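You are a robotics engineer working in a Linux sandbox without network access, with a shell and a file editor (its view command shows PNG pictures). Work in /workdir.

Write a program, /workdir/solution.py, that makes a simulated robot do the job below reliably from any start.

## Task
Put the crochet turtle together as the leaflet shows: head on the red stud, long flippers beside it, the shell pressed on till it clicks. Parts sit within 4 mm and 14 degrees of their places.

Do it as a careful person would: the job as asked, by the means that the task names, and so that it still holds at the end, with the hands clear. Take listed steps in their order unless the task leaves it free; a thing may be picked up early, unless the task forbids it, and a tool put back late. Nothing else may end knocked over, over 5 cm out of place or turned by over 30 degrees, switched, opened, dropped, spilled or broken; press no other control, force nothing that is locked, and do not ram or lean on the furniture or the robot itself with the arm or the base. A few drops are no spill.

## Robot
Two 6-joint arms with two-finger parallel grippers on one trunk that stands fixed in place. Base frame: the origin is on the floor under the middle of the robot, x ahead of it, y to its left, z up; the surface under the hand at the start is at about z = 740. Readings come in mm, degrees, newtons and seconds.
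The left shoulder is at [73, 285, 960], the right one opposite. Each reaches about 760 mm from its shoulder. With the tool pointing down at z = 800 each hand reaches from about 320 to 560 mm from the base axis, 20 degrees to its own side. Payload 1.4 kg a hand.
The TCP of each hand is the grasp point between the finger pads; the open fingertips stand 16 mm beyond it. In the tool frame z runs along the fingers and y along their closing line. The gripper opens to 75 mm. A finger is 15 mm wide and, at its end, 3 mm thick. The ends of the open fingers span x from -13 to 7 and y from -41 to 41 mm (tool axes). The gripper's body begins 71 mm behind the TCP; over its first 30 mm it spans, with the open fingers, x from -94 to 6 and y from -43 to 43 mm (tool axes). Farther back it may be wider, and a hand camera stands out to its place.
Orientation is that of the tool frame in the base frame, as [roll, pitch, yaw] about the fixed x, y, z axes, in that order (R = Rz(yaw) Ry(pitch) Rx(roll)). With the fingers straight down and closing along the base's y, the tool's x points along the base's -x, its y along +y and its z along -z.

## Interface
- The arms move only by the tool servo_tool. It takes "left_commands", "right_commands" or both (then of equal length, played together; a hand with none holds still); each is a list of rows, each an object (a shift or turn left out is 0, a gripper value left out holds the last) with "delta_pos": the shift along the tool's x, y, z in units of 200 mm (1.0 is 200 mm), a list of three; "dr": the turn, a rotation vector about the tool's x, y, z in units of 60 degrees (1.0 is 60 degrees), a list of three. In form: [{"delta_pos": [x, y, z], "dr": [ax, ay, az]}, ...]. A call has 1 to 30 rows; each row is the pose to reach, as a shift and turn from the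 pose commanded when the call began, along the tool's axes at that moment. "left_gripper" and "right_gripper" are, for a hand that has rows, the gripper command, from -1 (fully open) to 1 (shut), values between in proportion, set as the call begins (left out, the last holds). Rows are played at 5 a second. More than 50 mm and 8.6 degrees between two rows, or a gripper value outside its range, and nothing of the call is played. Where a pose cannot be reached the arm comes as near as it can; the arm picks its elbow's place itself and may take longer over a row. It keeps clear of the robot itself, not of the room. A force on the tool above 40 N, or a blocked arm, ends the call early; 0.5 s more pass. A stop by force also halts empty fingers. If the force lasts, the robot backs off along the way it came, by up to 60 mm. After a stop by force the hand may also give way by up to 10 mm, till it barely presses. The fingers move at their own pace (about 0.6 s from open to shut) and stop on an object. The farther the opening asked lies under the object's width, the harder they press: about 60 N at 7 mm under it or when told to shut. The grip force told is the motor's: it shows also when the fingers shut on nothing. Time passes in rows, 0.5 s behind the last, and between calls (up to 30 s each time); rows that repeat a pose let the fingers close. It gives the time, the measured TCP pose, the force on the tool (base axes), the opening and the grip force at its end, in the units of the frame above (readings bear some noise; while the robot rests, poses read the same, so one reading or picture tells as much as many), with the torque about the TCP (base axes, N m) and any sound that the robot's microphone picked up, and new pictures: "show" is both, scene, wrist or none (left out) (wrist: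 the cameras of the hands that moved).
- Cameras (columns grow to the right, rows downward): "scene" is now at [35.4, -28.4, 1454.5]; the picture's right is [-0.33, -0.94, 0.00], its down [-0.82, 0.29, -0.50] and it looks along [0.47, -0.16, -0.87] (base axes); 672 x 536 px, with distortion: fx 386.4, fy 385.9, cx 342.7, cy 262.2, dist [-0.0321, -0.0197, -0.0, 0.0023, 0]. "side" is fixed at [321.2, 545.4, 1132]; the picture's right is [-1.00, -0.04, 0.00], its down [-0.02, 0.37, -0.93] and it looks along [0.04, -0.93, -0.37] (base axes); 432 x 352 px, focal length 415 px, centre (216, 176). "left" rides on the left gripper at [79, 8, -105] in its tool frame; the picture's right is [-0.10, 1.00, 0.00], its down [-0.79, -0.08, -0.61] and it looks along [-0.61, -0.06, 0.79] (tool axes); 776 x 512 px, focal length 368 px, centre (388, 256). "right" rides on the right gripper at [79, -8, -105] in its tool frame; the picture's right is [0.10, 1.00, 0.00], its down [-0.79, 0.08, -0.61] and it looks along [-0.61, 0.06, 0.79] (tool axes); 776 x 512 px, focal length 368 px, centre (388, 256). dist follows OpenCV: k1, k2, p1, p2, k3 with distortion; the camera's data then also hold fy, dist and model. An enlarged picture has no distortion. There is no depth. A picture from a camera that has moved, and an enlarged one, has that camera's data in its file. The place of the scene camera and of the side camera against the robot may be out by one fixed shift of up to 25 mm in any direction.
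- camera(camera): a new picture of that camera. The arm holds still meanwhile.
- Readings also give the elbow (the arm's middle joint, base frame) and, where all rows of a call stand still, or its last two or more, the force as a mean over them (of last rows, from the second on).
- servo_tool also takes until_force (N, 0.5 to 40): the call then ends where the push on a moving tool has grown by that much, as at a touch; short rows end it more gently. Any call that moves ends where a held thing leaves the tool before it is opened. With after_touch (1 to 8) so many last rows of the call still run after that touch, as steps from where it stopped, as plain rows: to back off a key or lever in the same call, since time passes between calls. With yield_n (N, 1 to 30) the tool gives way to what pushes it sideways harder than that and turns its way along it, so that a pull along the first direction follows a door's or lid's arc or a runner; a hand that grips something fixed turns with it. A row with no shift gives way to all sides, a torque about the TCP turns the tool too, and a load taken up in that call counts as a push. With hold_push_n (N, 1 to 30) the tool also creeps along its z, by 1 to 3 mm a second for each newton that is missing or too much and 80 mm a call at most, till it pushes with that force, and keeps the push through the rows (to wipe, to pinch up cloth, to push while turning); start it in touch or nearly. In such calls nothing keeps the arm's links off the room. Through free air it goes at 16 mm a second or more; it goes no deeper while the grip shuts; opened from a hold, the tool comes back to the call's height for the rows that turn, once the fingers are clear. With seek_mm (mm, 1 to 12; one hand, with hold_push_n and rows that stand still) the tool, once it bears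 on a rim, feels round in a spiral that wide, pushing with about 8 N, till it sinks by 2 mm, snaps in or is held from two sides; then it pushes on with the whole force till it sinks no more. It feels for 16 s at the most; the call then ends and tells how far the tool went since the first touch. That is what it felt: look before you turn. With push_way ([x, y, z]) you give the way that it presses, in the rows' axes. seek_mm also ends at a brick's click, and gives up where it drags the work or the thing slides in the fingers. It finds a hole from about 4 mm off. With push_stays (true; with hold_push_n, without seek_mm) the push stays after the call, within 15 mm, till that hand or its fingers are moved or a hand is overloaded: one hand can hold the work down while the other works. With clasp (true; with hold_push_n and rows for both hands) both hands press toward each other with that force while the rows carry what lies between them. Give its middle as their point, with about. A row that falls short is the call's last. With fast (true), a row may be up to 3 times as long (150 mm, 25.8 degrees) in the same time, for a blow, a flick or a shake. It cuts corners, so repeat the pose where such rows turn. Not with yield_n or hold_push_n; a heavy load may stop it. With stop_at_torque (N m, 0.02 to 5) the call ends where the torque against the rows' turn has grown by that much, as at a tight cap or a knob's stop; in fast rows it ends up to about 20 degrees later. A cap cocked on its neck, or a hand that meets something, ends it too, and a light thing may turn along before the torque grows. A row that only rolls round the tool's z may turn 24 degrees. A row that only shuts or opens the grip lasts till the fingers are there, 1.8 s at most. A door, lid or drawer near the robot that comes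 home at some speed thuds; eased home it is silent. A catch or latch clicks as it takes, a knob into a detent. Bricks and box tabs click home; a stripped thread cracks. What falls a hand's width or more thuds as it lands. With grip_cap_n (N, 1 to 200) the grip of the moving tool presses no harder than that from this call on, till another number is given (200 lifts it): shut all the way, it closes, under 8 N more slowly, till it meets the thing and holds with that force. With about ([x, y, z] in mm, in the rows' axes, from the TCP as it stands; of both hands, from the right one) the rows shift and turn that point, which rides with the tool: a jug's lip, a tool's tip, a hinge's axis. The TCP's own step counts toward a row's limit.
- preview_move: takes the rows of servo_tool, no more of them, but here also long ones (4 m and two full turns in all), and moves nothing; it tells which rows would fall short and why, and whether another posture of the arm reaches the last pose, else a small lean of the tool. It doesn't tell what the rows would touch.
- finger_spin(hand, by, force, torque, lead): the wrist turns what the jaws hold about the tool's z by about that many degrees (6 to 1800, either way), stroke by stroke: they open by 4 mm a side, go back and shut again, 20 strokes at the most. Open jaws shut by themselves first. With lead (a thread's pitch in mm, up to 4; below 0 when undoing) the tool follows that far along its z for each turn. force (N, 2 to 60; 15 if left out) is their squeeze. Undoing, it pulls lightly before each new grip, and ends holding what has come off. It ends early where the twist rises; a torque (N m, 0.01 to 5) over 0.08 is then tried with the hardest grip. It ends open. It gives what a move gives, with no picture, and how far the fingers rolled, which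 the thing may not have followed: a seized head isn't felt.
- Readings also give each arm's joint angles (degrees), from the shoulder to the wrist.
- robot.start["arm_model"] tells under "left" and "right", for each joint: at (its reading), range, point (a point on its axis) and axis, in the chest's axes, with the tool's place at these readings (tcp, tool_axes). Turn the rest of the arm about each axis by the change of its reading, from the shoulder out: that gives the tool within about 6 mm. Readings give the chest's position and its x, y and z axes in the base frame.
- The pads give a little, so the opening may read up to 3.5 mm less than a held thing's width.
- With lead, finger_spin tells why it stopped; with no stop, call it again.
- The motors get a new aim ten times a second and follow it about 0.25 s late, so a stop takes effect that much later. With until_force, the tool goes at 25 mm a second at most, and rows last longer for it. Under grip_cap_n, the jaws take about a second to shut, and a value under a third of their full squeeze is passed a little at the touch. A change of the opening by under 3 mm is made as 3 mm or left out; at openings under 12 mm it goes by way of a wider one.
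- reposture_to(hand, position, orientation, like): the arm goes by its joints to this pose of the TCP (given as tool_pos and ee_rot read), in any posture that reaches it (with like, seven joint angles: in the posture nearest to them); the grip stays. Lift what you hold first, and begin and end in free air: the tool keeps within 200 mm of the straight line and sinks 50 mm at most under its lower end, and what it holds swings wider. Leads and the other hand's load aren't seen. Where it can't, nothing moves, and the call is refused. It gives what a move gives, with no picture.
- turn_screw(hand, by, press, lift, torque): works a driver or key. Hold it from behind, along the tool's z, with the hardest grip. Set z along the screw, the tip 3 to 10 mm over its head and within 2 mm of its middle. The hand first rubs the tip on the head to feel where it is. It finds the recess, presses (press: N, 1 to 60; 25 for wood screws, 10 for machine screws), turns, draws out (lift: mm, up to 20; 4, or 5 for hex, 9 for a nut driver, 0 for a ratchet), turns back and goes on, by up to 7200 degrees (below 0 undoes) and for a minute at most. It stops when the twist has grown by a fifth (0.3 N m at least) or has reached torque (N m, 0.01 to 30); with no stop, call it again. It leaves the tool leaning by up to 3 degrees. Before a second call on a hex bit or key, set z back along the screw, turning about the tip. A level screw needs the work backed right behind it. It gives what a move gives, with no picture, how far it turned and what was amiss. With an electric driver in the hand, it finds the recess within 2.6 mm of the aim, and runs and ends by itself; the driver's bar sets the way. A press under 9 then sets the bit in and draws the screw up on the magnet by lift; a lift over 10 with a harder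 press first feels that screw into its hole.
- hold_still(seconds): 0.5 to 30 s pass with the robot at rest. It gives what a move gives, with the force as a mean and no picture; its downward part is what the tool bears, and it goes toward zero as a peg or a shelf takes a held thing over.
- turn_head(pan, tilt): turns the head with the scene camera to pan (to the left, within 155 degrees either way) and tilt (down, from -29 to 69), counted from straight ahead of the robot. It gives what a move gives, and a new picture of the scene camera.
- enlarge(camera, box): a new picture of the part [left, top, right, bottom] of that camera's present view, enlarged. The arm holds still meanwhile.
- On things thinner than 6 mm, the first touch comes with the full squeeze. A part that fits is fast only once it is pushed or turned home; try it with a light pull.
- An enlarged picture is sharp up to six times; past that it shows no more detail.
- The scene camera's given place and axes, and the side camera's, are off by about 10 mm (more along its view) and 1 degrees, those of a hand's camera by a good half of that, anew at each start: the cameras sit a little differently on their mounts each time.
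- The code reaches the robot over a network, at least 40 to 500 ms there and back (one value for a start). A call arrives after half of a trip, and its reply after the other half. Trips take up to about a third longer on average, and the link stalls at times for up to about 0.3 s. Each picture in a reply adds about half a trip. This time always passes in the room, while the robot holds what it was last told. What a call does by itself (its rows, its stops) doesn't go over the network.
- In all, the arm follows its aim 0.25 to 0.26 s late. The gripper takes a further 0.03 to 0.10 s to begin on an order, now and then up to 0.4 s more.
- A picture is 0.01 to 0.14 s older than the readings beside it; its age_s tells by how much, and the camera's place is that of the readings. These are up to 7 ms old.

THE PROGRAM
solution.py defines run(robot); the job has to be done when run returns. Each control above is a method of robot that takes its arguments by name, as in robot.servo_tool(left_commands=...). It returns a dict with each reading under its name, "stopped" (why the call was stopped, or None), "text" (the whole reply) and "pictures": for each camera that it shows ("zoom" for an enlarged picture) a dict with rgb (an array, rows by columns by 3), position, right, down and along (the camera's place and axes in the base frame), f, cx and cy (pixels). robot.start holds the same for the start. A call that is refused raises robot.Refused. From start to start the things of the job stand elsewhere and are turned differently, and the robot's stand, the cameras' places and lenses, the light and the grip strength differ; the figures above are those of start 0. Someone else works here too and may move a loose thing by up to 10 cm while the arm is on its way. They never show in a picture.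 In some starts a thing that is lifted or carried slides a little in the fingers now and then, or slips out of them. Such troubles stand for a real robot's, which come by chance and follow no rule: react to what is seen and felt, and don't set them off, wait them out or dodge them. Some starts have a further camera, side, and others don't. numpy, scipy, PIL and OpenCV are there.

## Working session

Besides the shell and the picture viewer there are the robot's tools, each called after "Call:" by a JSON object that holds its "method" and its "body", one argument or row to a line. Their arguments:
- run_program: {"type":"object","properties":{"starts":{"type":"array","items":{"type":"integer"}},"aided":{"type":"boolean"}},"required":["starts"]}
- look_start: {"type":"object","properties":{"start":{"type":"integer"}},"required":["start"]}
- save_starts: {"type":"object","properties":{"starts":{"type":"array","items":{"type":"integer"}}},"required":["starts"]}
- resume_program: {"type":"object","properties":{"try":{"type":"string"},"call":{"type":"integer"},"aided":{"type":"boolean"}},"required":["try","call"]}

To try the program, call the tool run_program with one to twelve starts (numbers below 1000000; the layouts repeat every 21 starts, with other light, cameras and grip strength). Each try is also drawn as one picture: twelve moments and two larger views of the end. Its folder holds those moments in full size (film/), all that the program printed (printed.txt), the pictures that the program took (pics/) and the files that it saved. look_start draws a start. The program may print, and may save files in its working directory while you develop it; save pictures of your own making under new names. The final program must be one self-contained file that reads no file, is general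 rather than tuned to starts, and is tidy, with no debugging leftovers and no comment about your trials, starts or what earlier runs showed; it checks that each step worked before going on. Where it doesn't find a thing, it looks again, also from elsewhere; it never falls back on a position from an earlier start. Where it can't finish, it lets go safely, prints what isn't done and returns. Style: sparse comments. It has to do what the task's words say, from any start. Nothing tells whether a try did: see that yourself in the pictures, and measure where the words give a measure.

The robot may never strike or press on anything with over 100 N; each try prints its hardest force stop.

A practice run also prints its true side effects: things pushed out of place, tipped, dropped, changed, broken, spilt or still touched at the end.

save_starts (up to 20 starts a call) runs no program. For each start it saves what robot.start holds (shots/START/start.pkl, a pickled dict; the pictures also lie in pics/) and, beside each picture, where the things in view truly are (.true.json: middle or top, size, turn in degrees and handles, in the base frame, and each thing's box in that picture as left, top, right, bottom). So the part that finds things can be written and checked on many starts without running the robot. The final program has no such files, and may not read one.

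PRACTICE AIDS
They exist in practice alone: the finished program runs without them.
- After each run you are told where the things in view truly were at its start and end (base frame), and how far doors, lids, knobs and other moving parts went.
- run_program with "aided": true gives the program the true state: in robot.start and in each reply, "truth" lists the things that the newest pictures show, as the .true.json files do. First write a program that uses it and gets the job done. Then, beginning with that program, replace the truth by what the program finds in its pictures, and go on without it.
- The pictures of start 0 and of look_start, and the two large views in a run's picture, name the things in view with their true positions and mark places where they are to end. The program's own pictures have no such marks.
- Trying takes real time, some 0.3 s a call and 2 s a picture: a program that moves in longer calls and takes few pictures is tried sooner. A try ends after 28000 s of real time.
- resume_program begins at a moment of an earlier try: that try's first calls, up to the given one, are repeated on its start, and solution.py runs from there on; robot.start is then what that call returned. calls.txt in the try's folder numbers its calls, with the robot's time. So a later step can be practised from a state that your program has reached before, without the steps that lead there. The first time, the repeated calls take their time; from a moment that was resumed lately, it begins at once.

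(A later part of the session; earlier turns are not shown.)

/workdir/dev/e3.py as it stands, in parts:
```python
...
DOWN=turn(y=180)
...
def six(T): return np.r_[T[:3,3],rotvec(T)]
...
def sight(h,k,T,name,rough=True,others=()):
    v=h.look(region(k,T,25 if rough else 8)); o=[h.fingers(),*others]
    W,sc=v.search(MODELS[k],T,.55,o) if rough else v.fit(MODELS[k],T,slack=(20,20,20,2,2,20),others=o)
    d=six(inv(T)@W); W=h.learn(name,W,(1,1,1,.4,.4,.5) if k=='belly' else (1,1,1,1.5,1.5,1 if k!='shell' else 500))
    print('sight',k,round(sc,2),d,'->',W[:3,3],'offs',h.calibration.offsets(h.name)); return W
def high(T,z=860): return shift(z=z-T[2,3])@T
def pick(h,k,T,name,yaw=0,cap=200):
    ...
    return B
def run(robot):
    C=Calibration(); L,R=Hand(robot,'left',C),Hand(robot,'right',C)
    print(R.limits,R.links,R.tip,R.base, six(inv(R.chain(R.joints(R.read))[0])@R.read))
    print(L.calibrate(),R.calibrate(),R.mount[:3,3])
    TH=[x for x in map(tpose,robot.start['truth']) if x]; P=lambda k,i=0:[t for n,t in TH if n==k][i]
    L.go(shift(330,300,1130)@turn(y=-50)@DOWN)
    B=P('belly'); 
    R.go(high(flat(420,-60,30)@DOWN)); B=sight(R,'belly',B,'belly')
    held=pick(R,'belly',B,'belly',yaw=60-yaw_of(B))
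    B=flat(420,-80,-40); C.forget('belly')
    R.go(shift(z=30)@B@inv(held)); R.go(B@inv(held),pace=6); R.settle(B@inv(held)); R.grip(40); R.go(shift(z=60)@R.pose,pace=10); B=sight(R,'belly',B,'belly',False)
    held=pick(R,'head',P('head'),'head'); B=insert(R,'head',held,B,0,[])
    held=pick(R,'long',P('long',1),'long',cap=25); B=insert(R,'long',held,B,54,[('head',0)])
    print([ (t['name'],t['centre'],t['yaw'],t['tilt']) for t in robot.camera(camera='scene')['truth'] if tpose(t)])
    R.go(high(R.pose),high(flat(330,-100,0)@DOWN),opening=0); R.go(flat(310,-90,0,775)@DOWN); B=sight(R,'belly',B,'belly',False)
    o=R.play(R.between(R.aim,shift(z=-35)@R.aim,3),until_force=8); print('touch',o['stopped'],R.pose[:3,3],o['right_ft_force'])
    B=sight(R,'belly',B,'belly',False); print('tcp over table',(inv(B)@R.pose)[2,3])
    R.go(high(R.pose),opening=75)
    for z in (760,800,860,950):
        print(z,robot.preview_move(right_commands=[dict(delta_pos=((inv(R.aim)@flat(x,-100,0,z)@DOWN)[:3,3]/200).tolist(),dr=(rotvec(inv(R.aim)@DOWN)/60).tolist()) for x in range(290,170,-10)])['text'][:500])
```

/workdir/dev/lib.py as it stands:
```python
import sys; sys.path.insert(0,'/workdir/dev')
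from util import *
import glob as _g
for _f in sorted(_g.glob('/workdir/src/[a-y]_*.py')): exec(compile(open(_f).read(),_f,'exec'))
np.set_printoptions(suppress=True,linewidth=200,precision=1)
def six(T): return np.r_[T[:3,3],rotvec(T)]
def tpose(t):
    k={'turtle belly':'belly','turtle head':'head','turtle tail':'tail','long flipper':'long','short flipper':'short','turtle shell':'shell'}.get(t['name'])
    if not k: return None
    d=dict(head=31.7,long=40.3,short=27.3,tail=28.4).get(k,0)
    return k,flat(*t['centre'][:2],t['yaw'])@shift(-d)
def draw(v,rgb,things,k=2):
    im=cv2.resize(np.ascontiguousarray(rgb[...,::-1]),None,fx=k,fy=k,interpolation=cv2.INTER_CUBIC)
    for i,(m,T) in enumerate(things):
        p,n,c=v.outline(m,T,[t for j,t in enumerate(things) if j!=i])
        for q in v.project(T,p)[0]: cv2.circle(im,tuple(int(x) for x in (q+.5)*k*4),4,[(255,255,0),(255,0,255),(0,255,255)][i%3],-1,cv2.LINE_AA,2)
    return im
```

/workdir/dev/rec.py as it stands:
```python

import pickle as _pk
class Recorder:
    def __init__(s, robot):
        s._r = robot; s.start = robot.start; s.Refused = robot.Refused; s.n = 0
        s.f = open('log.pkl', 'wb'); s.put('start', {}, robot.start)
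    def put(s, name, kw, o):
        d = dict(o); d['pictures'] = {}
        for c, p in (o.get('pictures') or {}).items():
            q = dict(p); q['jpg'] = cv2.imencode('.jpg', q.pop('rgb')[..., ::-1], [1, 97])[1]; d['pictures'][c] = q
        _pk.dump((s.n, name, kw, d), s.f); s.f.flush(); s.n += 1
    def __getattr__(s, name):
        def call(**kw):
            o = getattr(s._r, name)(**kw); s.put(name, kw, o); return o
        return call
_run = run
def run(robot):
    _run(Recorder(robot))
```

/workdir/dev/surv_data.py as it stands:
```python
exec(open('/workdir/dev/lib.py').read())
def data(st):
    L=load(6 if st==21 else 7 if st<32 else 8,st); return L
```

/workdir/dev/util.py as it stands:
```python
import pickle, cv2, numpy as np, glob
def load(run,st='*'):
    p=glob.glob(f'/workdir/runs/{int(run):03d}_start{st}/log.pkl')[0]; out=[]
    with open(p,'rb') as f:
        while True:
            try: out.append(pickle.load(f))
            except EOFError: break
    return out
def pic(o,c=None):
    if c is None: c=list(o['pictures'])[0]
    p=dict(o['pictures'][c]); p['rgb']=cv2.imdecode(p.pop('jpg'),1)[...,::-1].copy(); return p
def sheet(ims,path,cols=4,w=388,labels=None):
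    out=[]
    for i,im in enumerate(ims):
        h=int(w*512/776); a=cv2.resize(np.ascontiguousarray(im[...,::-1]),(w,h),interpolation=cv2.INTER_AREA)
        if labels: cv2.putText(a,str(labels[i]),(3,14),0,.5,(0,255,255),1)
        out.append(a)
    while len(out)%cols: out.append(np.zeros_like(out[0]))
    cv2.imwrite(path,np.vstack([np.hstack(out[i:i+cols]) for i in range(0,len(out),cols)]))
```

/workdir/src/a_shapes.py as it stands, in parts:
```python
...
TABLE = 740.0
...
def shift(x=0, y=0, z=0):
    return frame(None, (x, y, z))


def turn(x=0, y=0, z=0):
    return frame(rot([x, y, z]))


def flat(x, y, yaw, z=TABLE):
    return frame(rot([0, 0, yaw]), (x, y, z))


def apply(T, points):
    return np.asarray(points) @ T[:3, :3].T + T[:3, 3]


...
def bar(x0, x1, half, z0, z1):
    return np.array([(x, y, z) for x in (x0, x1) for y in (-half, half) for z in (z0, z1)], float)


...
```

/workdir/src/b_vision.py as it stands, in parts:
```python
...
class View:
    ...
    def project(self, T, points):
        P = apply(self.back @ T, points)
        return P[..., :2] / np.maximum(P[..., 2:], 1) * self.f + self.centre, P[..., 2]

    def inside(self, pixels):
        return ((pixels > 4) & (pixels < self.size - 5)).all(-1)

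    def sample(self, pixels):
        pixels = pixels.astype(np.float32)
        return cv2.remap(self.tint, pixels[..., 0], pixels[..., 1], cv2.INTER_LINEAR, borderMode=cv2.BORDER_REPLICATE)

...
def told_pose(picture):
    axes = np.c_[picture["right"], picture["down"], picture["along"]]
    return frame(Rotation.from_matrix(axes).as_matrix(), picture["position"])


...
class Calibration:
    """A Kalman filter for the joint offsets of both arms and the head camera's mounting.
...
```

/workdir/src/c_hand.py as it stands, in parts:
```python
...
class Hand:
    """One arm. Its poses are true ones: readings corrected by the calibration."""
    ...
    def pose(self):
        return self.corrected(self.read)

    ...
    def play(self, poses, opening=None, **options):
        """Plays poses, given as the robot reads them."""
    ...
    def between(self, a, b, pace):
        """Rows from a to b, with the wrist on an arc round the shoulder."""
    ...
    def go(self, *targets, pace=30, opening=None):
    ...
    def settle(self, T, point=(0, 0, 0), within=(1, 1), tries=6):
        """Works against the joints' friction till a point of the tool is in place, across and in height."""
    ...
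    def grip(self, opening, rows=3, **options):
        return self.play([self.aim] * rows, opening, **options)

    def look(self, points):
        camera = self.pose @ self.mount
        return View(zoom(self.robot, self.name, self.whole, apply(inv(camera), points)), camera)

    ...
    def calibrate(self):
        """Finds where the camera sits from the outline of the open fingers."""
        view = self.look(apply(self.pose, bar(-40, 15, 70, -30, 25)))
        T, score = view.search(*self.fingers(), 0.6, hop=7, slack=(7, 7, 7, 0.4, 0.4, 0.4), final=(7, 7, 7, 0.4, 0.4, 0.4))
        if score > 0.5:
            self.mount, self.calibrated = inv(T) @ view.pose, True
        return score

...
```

View /workdir/v/s.png

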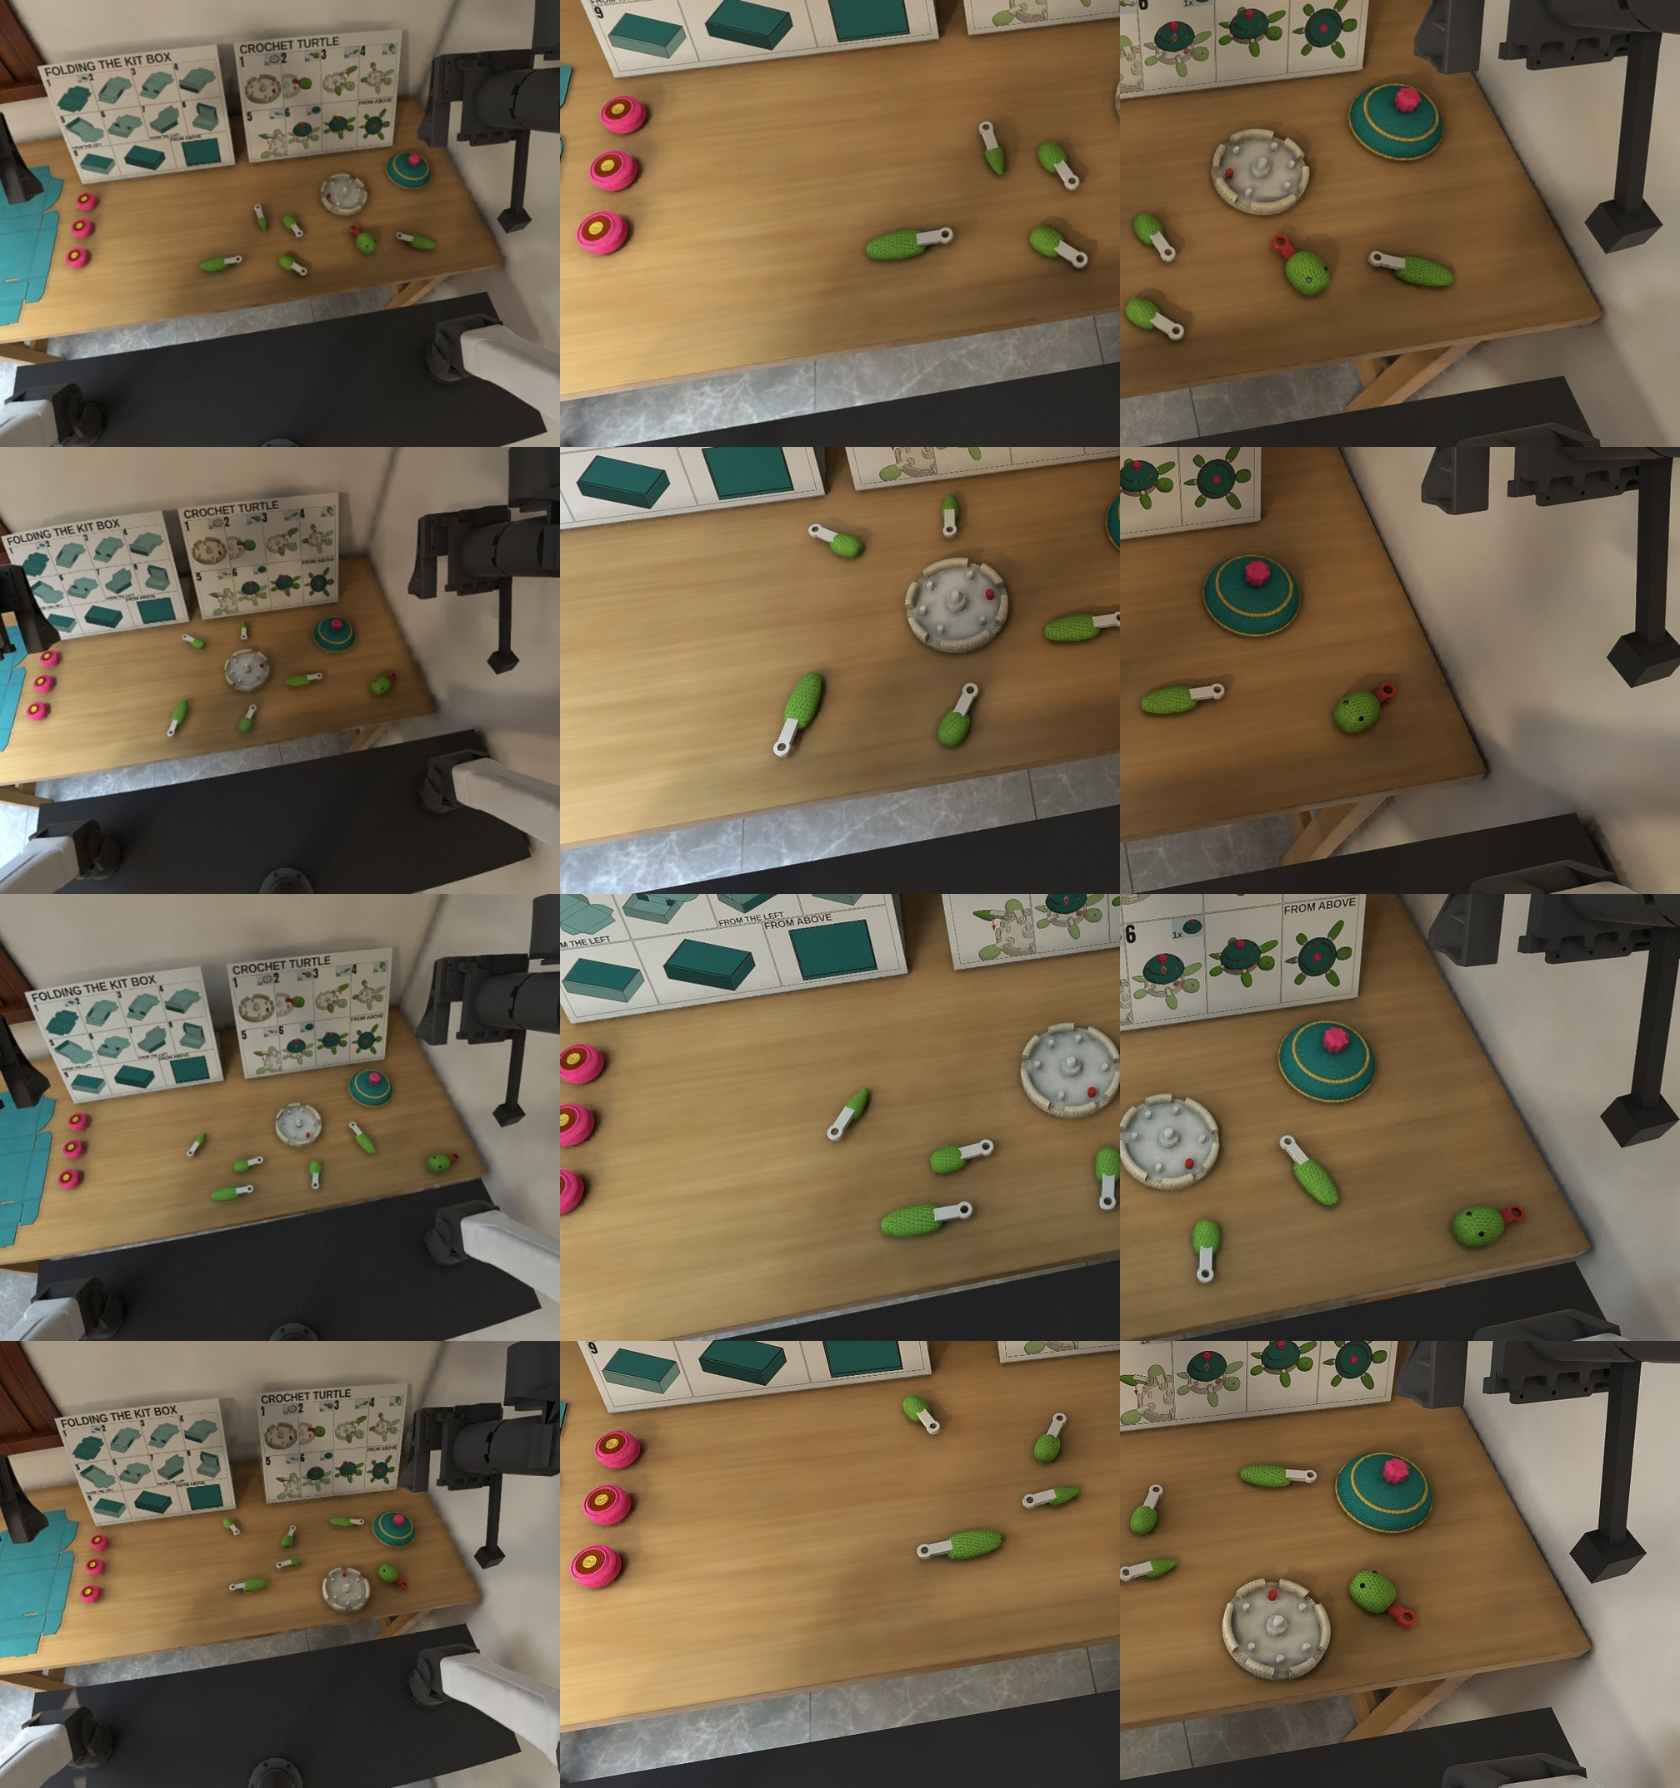

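```bash
cd /workdir; export OMP_NUM_THREADS=1 OPENBLAS_NUM_THREADS=1; cat > /tmp/a.py <<'E'
exec(open('dev/surv_data.py').read())
GRID=np.stack(np.meshgrid(np.arange(140,780,2.),np.arange(-700,500,2.),TABLE+10,indexing='ij'),-1)[:,:,0]
ims=[]
for st in range(21,41):
    L=data(st); tint=np.full(GRID.shape,np.nan,np.float32)
    for n in (6,7):
        p=pic(L[n][3]); v=View(p,told_pose(p)); q,d=v.project(np.eye(4),GRID); s=v.inside(q); tint[s]=v.sample(q)[s]
    w=np.nanmedian(tint[60:200,150:500],axis=(0,1)); t=tint-w
    g=t[(t[...,1]>.45)&(t[...,2]<-.1)]; wh=t[60:190,150:500]; wh=wh[(wh[...,2]>.25)&(abs(wh[...,1]-.3)<.3)]; te=t[:200,:350]; te=te[(te[...,1]>.8)&(te[...,2]>.1)]
    np.set_printoptions(precision=2); print(st,w,'green',np.median(g,0),'white',np.median(wh,0),'teal',np.median(te,0))
    im=np.clip(np.nan_to_num(np.dstack([t[...,2]*250+128,t[...,1]*250+128,t[...,0]*60+128])),0,255).astype(np.uint8)
    ims.append(im[::-1,::-1])
cv2.imwrite('v/s.png',np.vstack([np.hstack(ims[i:i+3]) for i in range(0,18,3)]))
E
python3 /tmp/a.py
```

```text
21 [ 4.56 -0.3  -0.51] green [-0.26  0.57 -0.54] white [0.29 0.22 0.34] teal [-0.44  1.23  0.35]
22 [ 4.59 -0.31 -0.5 ] green [-0.18  0.56 -0.54] white [0.22 0.21 0.36] teal [-0.44  1.21  0.33]
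23 [ 4.46 -0.28 -0.49] green [-0.18  0.54 -0.55] white [0.37 0.24 0.38] teal [-0.57  1.21  0.32]
24 [ 4.38 -0.38 -0.57] green [-0.44  0.58 -0.55] white [0.22 0.22 0.35] teal [-0.43  1.23  0.36]
25 [ 4.48 -0.32 -0.54] green [-0.3   0.59 -0.52] white [0.35 0.23 0.34] teal [-0.34  1.27  0.35]
26 [ 4.44 -0.35 -0.52] green [-0.23  0.58 -0.51] white [0.28 0.23 0.36] teal [-0.4   1.26  0.37]
27 [ 4.55 -0.24 -0.45] green [-0.23  0.59 -0.52] white [0.49 0.25 0.39] teal [-0.58  1.28  0.35]
28 [ 4.59 -0.32 -0.49] green [-0.2   0.57 -0.58] white [0.1  0.21 0.37] teal [nan nan nan]
29 [ 4.73 -0.25 -0.45] green [-0.27  0.55 -0.53] white [0.25 0.21 0.36] teal [-0.72  1.18  0.31]
30 [ 4.58 -0.24 -0.46] green [-0.23  0.54 -0.57] white [0.15 0.18 0.31] teal [-0.47  1.21  0.3 ]
31 [ 4.65 -0.22 -0.43] green [-0.27  0.59 -0.5 ] white [0.32 0.23 0.38] teal [-0.45  1.22  0.35]
32 [ 4.55 -0.25 -0.45] green [-0.26  0.57 -0.53] white [0.38 0.23 0.36] teal [-0.51  1.22  0.32]
33 [ 4.39 -0.33 -0.53] green [-0.3   0.59 -0.53] white [0.26 0.24 0.38] teal [-0.49  1.23  0.35]
34 [ 4.48 -0.33 -0.55] green [-0.21  0.58 -0.53] white [0.42 0.23 0.35] teal [-0.52  1.28  0.38]
35 [ 4.39 -0.3  -0.48] green [-0.22  0.54 -0.54] white [0.11 0.17 0.32] teal [-0.46  1.17  0.3 ]
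36 [ 4.48 -0.27 -0.46] green [-0.2   0.56 -0.53] white [0.3  0.22 0.34] teal [-0.52  1.24  0.34]
37 [ 4.47 -0.28 -0.47] green [-0.28  0.58 -0.51] white [0.37 0.23 0.36] teal [-0.49  1.25  0.35]
38 [ 4.72 -0.35 -0.52] green [-0.13  0.57 -0.52] white [0.5  0.23 0.35] teal [-0.42  1.24  0.33]
39 [ 4.66 -0.27 -0.48] green [-0.29  0.57 -0.53] white [0.24 0.21 0.33] teal [-0.49  1.23  0.35]
40 [ 4.95 -0.17 -0.37] green [-0.31  0.52 -0.53] white [-0.09  0.16  0.34] teal [-0.9   1.13  0.24]
numpy/_core/fromnumeric.py:3860: RuntimeWarning: Mean of empty slice.
  return _methods._mean(a, axis=axis, dtype=dtype,
numpy/_core/_methods.py:136: RuntimeWarning: invalid value encountered in divide
  ret = um.true_divide(
```

View /workdir/v/s.png

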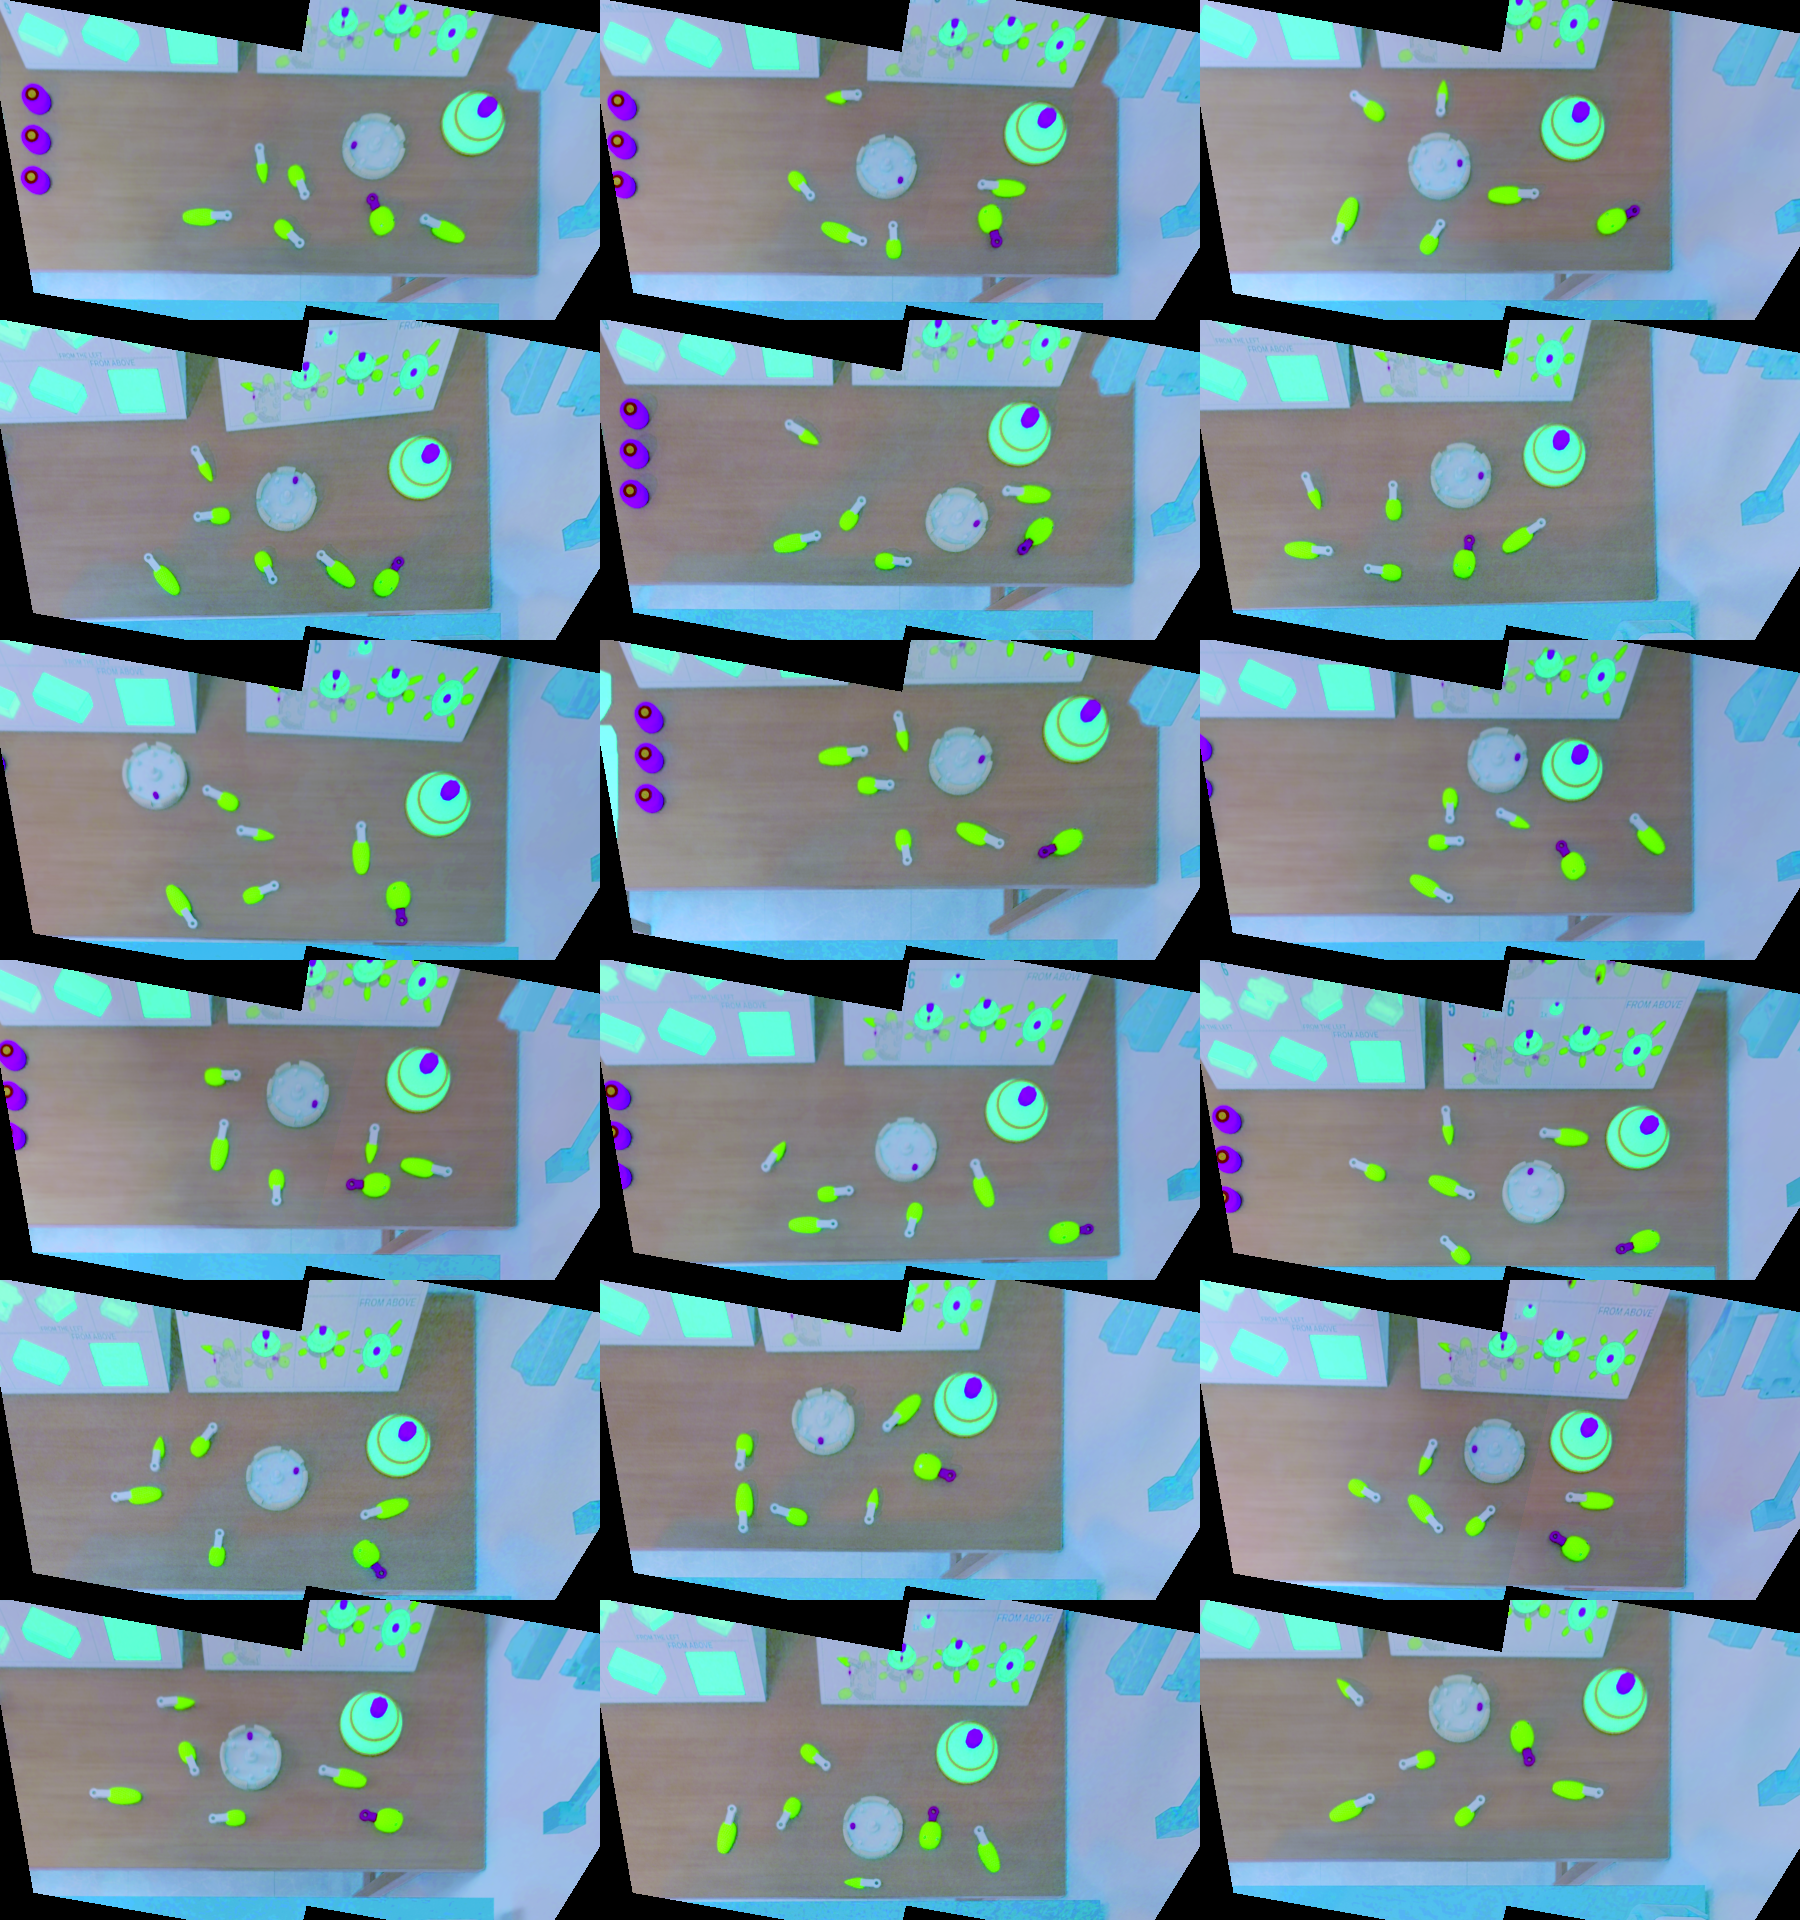

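```bash
cd /workdir; python3 - <<'E'
s=open('dev/e3.py').read(); s=s[:s.index("def run(robot)")]
s+='''def tr(robot):
    return [(t['name'],t['centre'],t['yaw'],t['tilt']) for t in robot.camera(camera='scene')['truth'] if t['name'] in('turtle belly','turtle shell')]
def run(robot):
    C=Calibration(); L,R=Hand(robot,'left',C),Hand(robot,'right',C)
    TH=[x for x in map(tpose,robot.start['truth']) if x]; P=lambda k,i=0:[t for n,t in TH if n==k][i]
    L.go(shift(330,300,1130)@turn(y=-50)@DOWN); R.go(shift(330,-300,1130)@turn(y=-50)@DOWN)
    print(L.calibrate(),R.calibrate(),R.mount[:3,3])
    B=P('belly')
    R.go(high(flat(420,-60,30)@DOWN)); B=sight(R,'belly',B,'belly')
    S=P('shell'); S=flat(*S[:2,3],0)
    held=pick(R,'shell',S,'shell')
    R.go(high(R.pose,900)); print(R.opening)
    R.go(shift(400,-100,960)@turn(x=75)@DOWN)
    L.go(shift(400,130,1000)@turn(x=-75)@DOWN)
    L.look(apply(R.pose@held,bar(-70,70,70,0,30)))
    L.go(shift(400,90,900)@turn(x=-100)@DOWN)
    L.look(apply(R.pose@held,bar(-70,70,70,0,30)))
    L.go(shift(330,300,1130)@turn(y=-50)@DOWN)
    R.go(flat(400,-100,20,900)@DOWN)
    B=flat(*B[:2,3],20,B[2,3]); tgt=lambda z,x=0:B@shift(x=x,z=z)@inv(held)
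    B0=P('belly')
    R.go(tgt(50,70)); robot.camera(camera='right')
    R.go(tgt(45),pace=8); R.settle(tgt(42),held[:3,3],(.7,2)); robot.camera(camera='right')
    L.go(shift(*B[:2,3]+[0,170],800)@turn(x=-50)@DOWN)
    for i in range(14):
        o=R.play(R.between(R.aim,shift(z=-8)@R.aim,3)+[shift(z=-8)@R.aim]*2)
        print(i,six(inv(B)@R.pose@held),o['right_ft_force'],R.opening,{k:v for k,v in o.items() if 'sound' in k or 'hear' in k},o['stopped'])
        if i%3==0: L.look(apply(B,bar(-70,70,70,0,60)))
        if 'click' in o['text']: print(o['text']); print(list(o)); break
    print(tr(robot)); L.look(apply(B,bar(-70,70,70,0,60)))
    R.play([R.read]*3); R.grip(50); R.go(shift(z=60)@R.pose); print(tr(robot))
'''
open('dev/e5.py','w').write(s)
E
cat src/a_shapes.py src/b_vision.py src/c_hand.py dev/e5.py dev/rec.py > solution.py
```

```text
(no output)
```

Call:
{"method": "run_program", "body": {
  "starts": [33],
  "aided": true
}}

```text
start 33: the program crashed; ended at 71 s after 51 calls; force stops 0; side effects: tt shell is still touched; picture: runs/009_start33/film.png
truly, at the start (base frame, mm): turtle belly middle [412.0, -49.0, 757.0], turned -71.0 degrees; turtle head middle [249.0, -235.0, 758.0], turned 37.0 degrees; turtle tail middle [463.0, 189.0, 748.0], turned -8.0 degrees; long flipper middle [379.0, 231.0, 749.0], turned -83.0 degrees; short flipper middle [492.0, 95.0, 750.0], turned 142.0 degrees; long flipper middle [351.0, -262.0, 749.0], turned -73.0 degrees; short flipper middle [275.0, 66.0, 750.0], turned 172.0 degrees; turtle shell middle [481.0, -290.0, 770.0], turned 106.0 degrees; leaflet middle [689.0, -80.0, 873.0], turned -90.0 degrees; skein middle [365.0, 565.0, 753.0], turned -60.0 degrees; skein middle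 [445.0, 565.0, 753.0], turned -20.0 degrees; leaflet middle [689.0, 380.0, 873.0], turned -90.0 degrees; skein middle [525.0, 565.0, 753.0], turned 20.0 degrees
truly, at the end (base frame, mm): turtle belly middle [412.0, -49.0, 757.0], turned -71.0 degrees; turtle head middle [249.0, -235.0, 758.0], turned 37.0 degrees; turtle tail middle [463.0, 189.0, 748.0], turned -8.0 degrees; long flipper middle [379.0, 231.0, 749.0], turned -83.0 degrees; short flipper middle [492.0, 95.0, 750.0], turned 142.0 degrees; long flipper middle [351.0, -262.0, 749.0], turned -73.0 degrees; short flipper middle [275.0, 66.0, 750.0], turned 172.0 degrees; turtle shell middle [400.0, -67.0, 804.0], turned 126.0 degrees; leaflet middle [689.0, -80.0, 873.0], turned -90.0 degrees
9  1.2 -1.4  1.1] -> [405.1 -42.5 740.2] offs [-0.   0.5  0.3  0.1 -1.6  0. ]
sight shell 0.71 [-3.5  3.3 -0.1 -0.6  0.   2.1] -> [ 477.5 -286.5  740. ] offs [-0.   0.5  0.3  0.1 -1.6  0. ]
sight shell 0.63 [-0.4  2.1 -0.4 -0.4 -0.1  0.4] -> [ 476.9 -283.8  739.7] offs [-0.   0.5  0.3  0.2 -1.7  0.3]
True [-0.3 -0.1 -0.2 -0.1 -0.2  0.2]
grip 26.4 52.9 [-1.4  0.1 -0.5 -0.  -0.1 -0. ]
in hand 0.65 [-0.   0.   0.3 -0.2  0.3  0.6] 26.4
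26.4
0 [-19.2 -13.   48.4   0.   -0.    0.3] [0.4, -0.2, 0.3] 26.4 {} None
1 [-19.6 -12.9  40.8   0.1  -0.1   0.2] [-1.0, -1.6, -0.5] 26.4 {} None
2 [-18.1 -11.9  35.4   0.1  -0.3   0.2] [0.3, -0.6, 3.0] 26.4 {} None
3 [-17.9 -12.1  34.9   0.2  -0.7   0.2] [1.0, 0.7, 5.0] 26.4 {} None
4 [-18.  -12.1  34.5   0.2  -0.7   0.2] [1.6, 1.5, 8.6] 26.4 {} None
5 [-18.  -11.7  34.1   0.2  -0.8   0.2] [1.8, 0.4, 10.7] 26.4 {} None
6 [-17.7 -12.2  33.7   0.3  -1.    0.2] [0.1, 0.4, 14.2] 26.4 {} None
7 [-17.6 -11.9  33.2   0.4  -1.    0.3] [0.3, -0.5, 16.3] 26.4 {} None
8 [-17.5 -12.   32.7   0.4  -1.    0.3] [-0.1, 0.1, 18.9] 26.4 {} None
9 [-17.5 -11.   32.3   0.4  -1.1   0.4] [-0.5, -0.6, 22.3] 26.4 {} None
10 [-17.4 -11.   31.6   0.6  -1.    0.4] [-1.5, -0.5, 25.0] 26.4 {} None
11 [-17.1 -10.7  31.1   0.8  -1.    0.4] [-2.4, -1.4, 27.2] 26.4 {} None
12 [-18.  -11.   28.7   0.9  -0.7   0.4] [-1.9, -2.3, 30.6] 26.4 {} None
13 [-18.8 -11.1  26.4   0.9  -0.4   0.3] [-3.2, -3.5, 31.3] 26.4 {} None
[('turtle belly', [412.0, -49.0, 757.0], -71.0, 0), ('turtle shell', [399.0, -67.0, 804.0], 126.0, 2)]
Traceback (most recent call last):
  File "solution.py", line 601, in run
    _run(Recorder(robot))
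    ~~~~^^^^^^^^^^^^^^^^^
  File "solution.py", line 583, in run
    R.play([R.read]*3); R.grip(50); R.go(shift(z=60)@R.pose); print(tr(robot))
    ~~~~~~^^^^^^^^^^^^
  File "solution.py", line 426, in play
    reply = self.robot.servo_tool(**{self.name + "_commands": rows}, **options)
  File "solution.py", line 597, in call
    o = getattr(s._r, name)(**kw); s.put(name, kw, o); return o
Refused: row 1 steps farther than a row can; nothing moved
```

```bash
cd /workdir; export OMP_NUM_THREADS=1 OPENBLAS_NUM_THREADS=1; cat > /tmp/a.py <<'E'
exec(open('dev/lib.py').read())
L=load(9); ims=[];lab=[]
for n,name,kw,o in L:
    if name=='servo_tool' and 14<=n<34:
        h='right' if 'right_commands' in kw else 'left'; r=kw[h+'_commands']
        print(n,h,len(r),np.array(r[-1]['delta_pos'])*200,'pos',o['right_tool_pos'],o['left_tool_pos'],'F',o['right_ft_force'],o['stopped'])
    if name in('enlarge','camera') and n>14: ims.append(pic(o)['rgb']); lab.append(n)
sheet(ims[:9],'v/s.png',3,640,lab)
E
python3 /tmp/a.py
```

```text
14 right 6 [ -1.8  -2.6 -33.3] pos [479.6, -288.4, 823.3] [329.9, 300.0, 1126.3] F [-2.6, -1.0, -1.9] None
16 right 4 [  1.5  -2.7 -75.3] pos [478.3, -287.7, 899.6] [329.9, 300.0, 1126.3] F [3.6, 0.0, -1.5] None
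17 right 12 [ 73.7 186.2 -62. ] pos [404.5, -102.6, 956.0] [329.9, 300.0, 1126.4] F [2.6, -1.5, 0.6] None
18 left 16 [  54.6 -170.   137.2] pos [404.5, -102.6, 956.2] [398.6, 131.8, 999.5] F [1.9, 0.1, -0.5] None
20 left 21 [-0.  86.2 64.5] pos [404.4, -102.6, 956.2] [424.3, 95.4, 930.9] F [0.9, 0.3, 0.1] None
22 left 22 [  51.1 -251.1 -152.6] pos [404.4, -102.5, 956.2] [426.1, 92.2, 961.7] F [1.9, 0.0, -0.7] None
23 left 2 [  2.   15.1 -21.8] pos [404.4, -102.5, 956.2] [417.4, 109.2, 946.6] F [1.2, -0.5, -0.9] None
24 right 12 [ -0.1 -53.8  13.2] pos [404.3, -103.6, 905.1] [417.5, 109.3, 946.6] F [-2.7, -2.4, -0.8] None
25 right 6 [-95.   53.7  54.7] pos [464.6, -36.5, 858.5] [417.6, 109.3, 946.7] F [-4.3, -3.5, -2.3] None
27 right 11 [69.4 -0.3  3.7] pos [395.8, -64.9, 849.8] [417.7, 109.3, 946.8] F [2.2, 1.1, -0.6] None
29 left 19 [ 204.5 -172.5  269.7] pos [395.8, -65.0, 849.8] [393.9, 65.9, 961.2] F [3.3, 1.2, -0.7] None
30 right 5 [0.2 0.2 8. ] pos [397.9, -63.6, 847.0] [394.0, 65.6, 961.2] F [0.4, -0.2, 0.3] None
32 right 5 [0.2 0.2 8. ] pos [397.5, -63.7, 839.4] [394.0, 65.6, 961.2] F [-1.0, -1.6, -0.5] None
33 right 5 [0.2 0.2 8. ] pos [398.5, -62.3, 834.0] [394.0, 65.6, 961.3] F [0.3, -0.6, 3.0] None
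```

View /workdir/v/s.png

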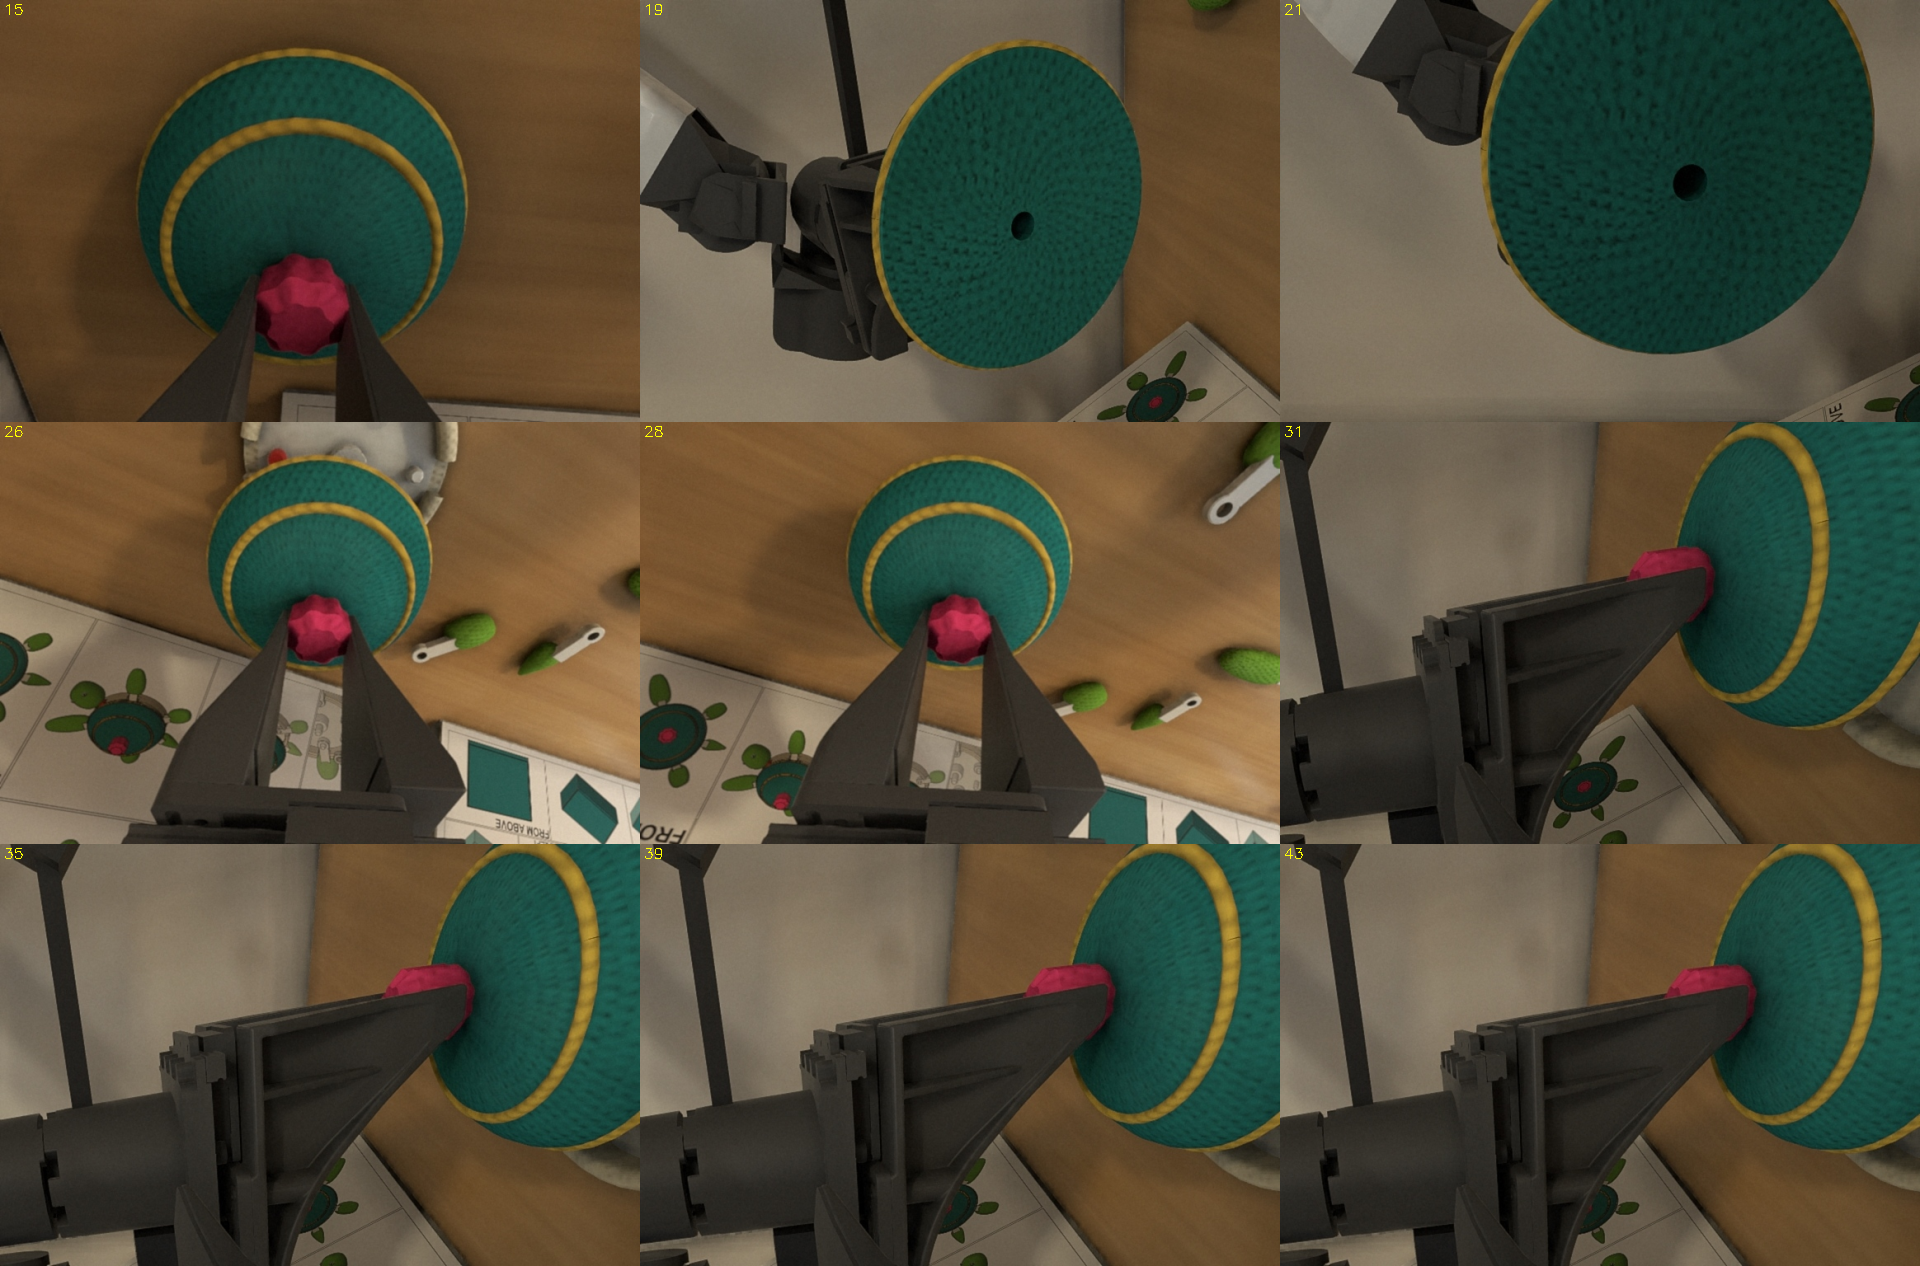

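```bash
cd /workdir; python3 - <<'E'
s=open('dev/e3.py').read(); s=s[:s.index("def run(robot)")]
s+='''def tr(robot):
    return [(t['name'],t['centre'],t['yaw'],t['tilt']) for t in robot.camera(camera='scene')['truth'] if t['name'] in('turtle belly','turtle shell')]
def run(robot):
    C=Calibration(); L,R=Hand(robot,'left',C),Hand(robot,'right',C)
    TH=[x for x in map(tpose,robot.start['truth']) if x]; P=lambda k,i=0:[t for n,t in TH if n==k][i]
    L.go(shift(330,300,1130)@turn(y=-50)@DOWN); R.go(shift(330,-300,1130)@turn(y=-50)@DOWN)
    print(L.calibrate(),R.calibrate(),R.mount[:3,3])
    B=P('belly')
    R.go(high(flat(420,-60,30)@DOWN)); B=sight(R,'belly',B,'belly')
    S=P('shell'); S=flat(*S[:2,3],0); R.go(high(S@DOWN,880)); sight(R,'shell',S,'shell')
    R.go(flat(*B[:2,3],20,870)@DOWN); R.go(flat(*B[:2,3],20,835)@DOWN,pace=8); B=sight(R,'belly',B,'belly',False)
    held=pick(R,'shell',S,'shell')
    R.go(high(R.pose,870))
    B=flat(*B[:2,3],20,B[2,3]); tgt=lambda z,x=0:B@shift(y=x,z=z)@inv(held)
    off=0 if robot.start['truth'][0]['centre'][0]<420 else 3.5
    R.go(tgt(70,off)); R.go(tgt(45,off),pace=8); print(R.settle(tgt(41,off),held[:3,3],(.6,2)))
    if off:
        R.play(R.between(R.aim,shift(z=-12)@R.aim,3))
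        o=R.play([R.aim]*10,hold_push_n=10,seek_mm=6); print(o['text'],six(inv(B)@R.pose@held),tr(robot)); R.aim=R.read
    else:
      for i in range(16):
        o=R.play(R.between(R.aim,shift(z=-8)@R.aim,3)+[shift(z=-8)@R.aim]*2)
        print(i,six(inv(B)@R.pose@held),o['right_ft_force'],R.opening,o['stopped'])
        if 'click' in o['text']: print(o['text']); print(list(o)); break
    print(tr(robot))
    R.play(R.between(R.aim,R.read,20)); R.grip(50); R.go(shift(z=60)@R.pose); print(tr(robot))
'''
open('dev/e5.py','w').write(s)
E
cat src/a_shapes.py src/b_vision.py src/c_hand.py dev/e5.py dev/rec.py > solution.py
```

```text
(no output)
```

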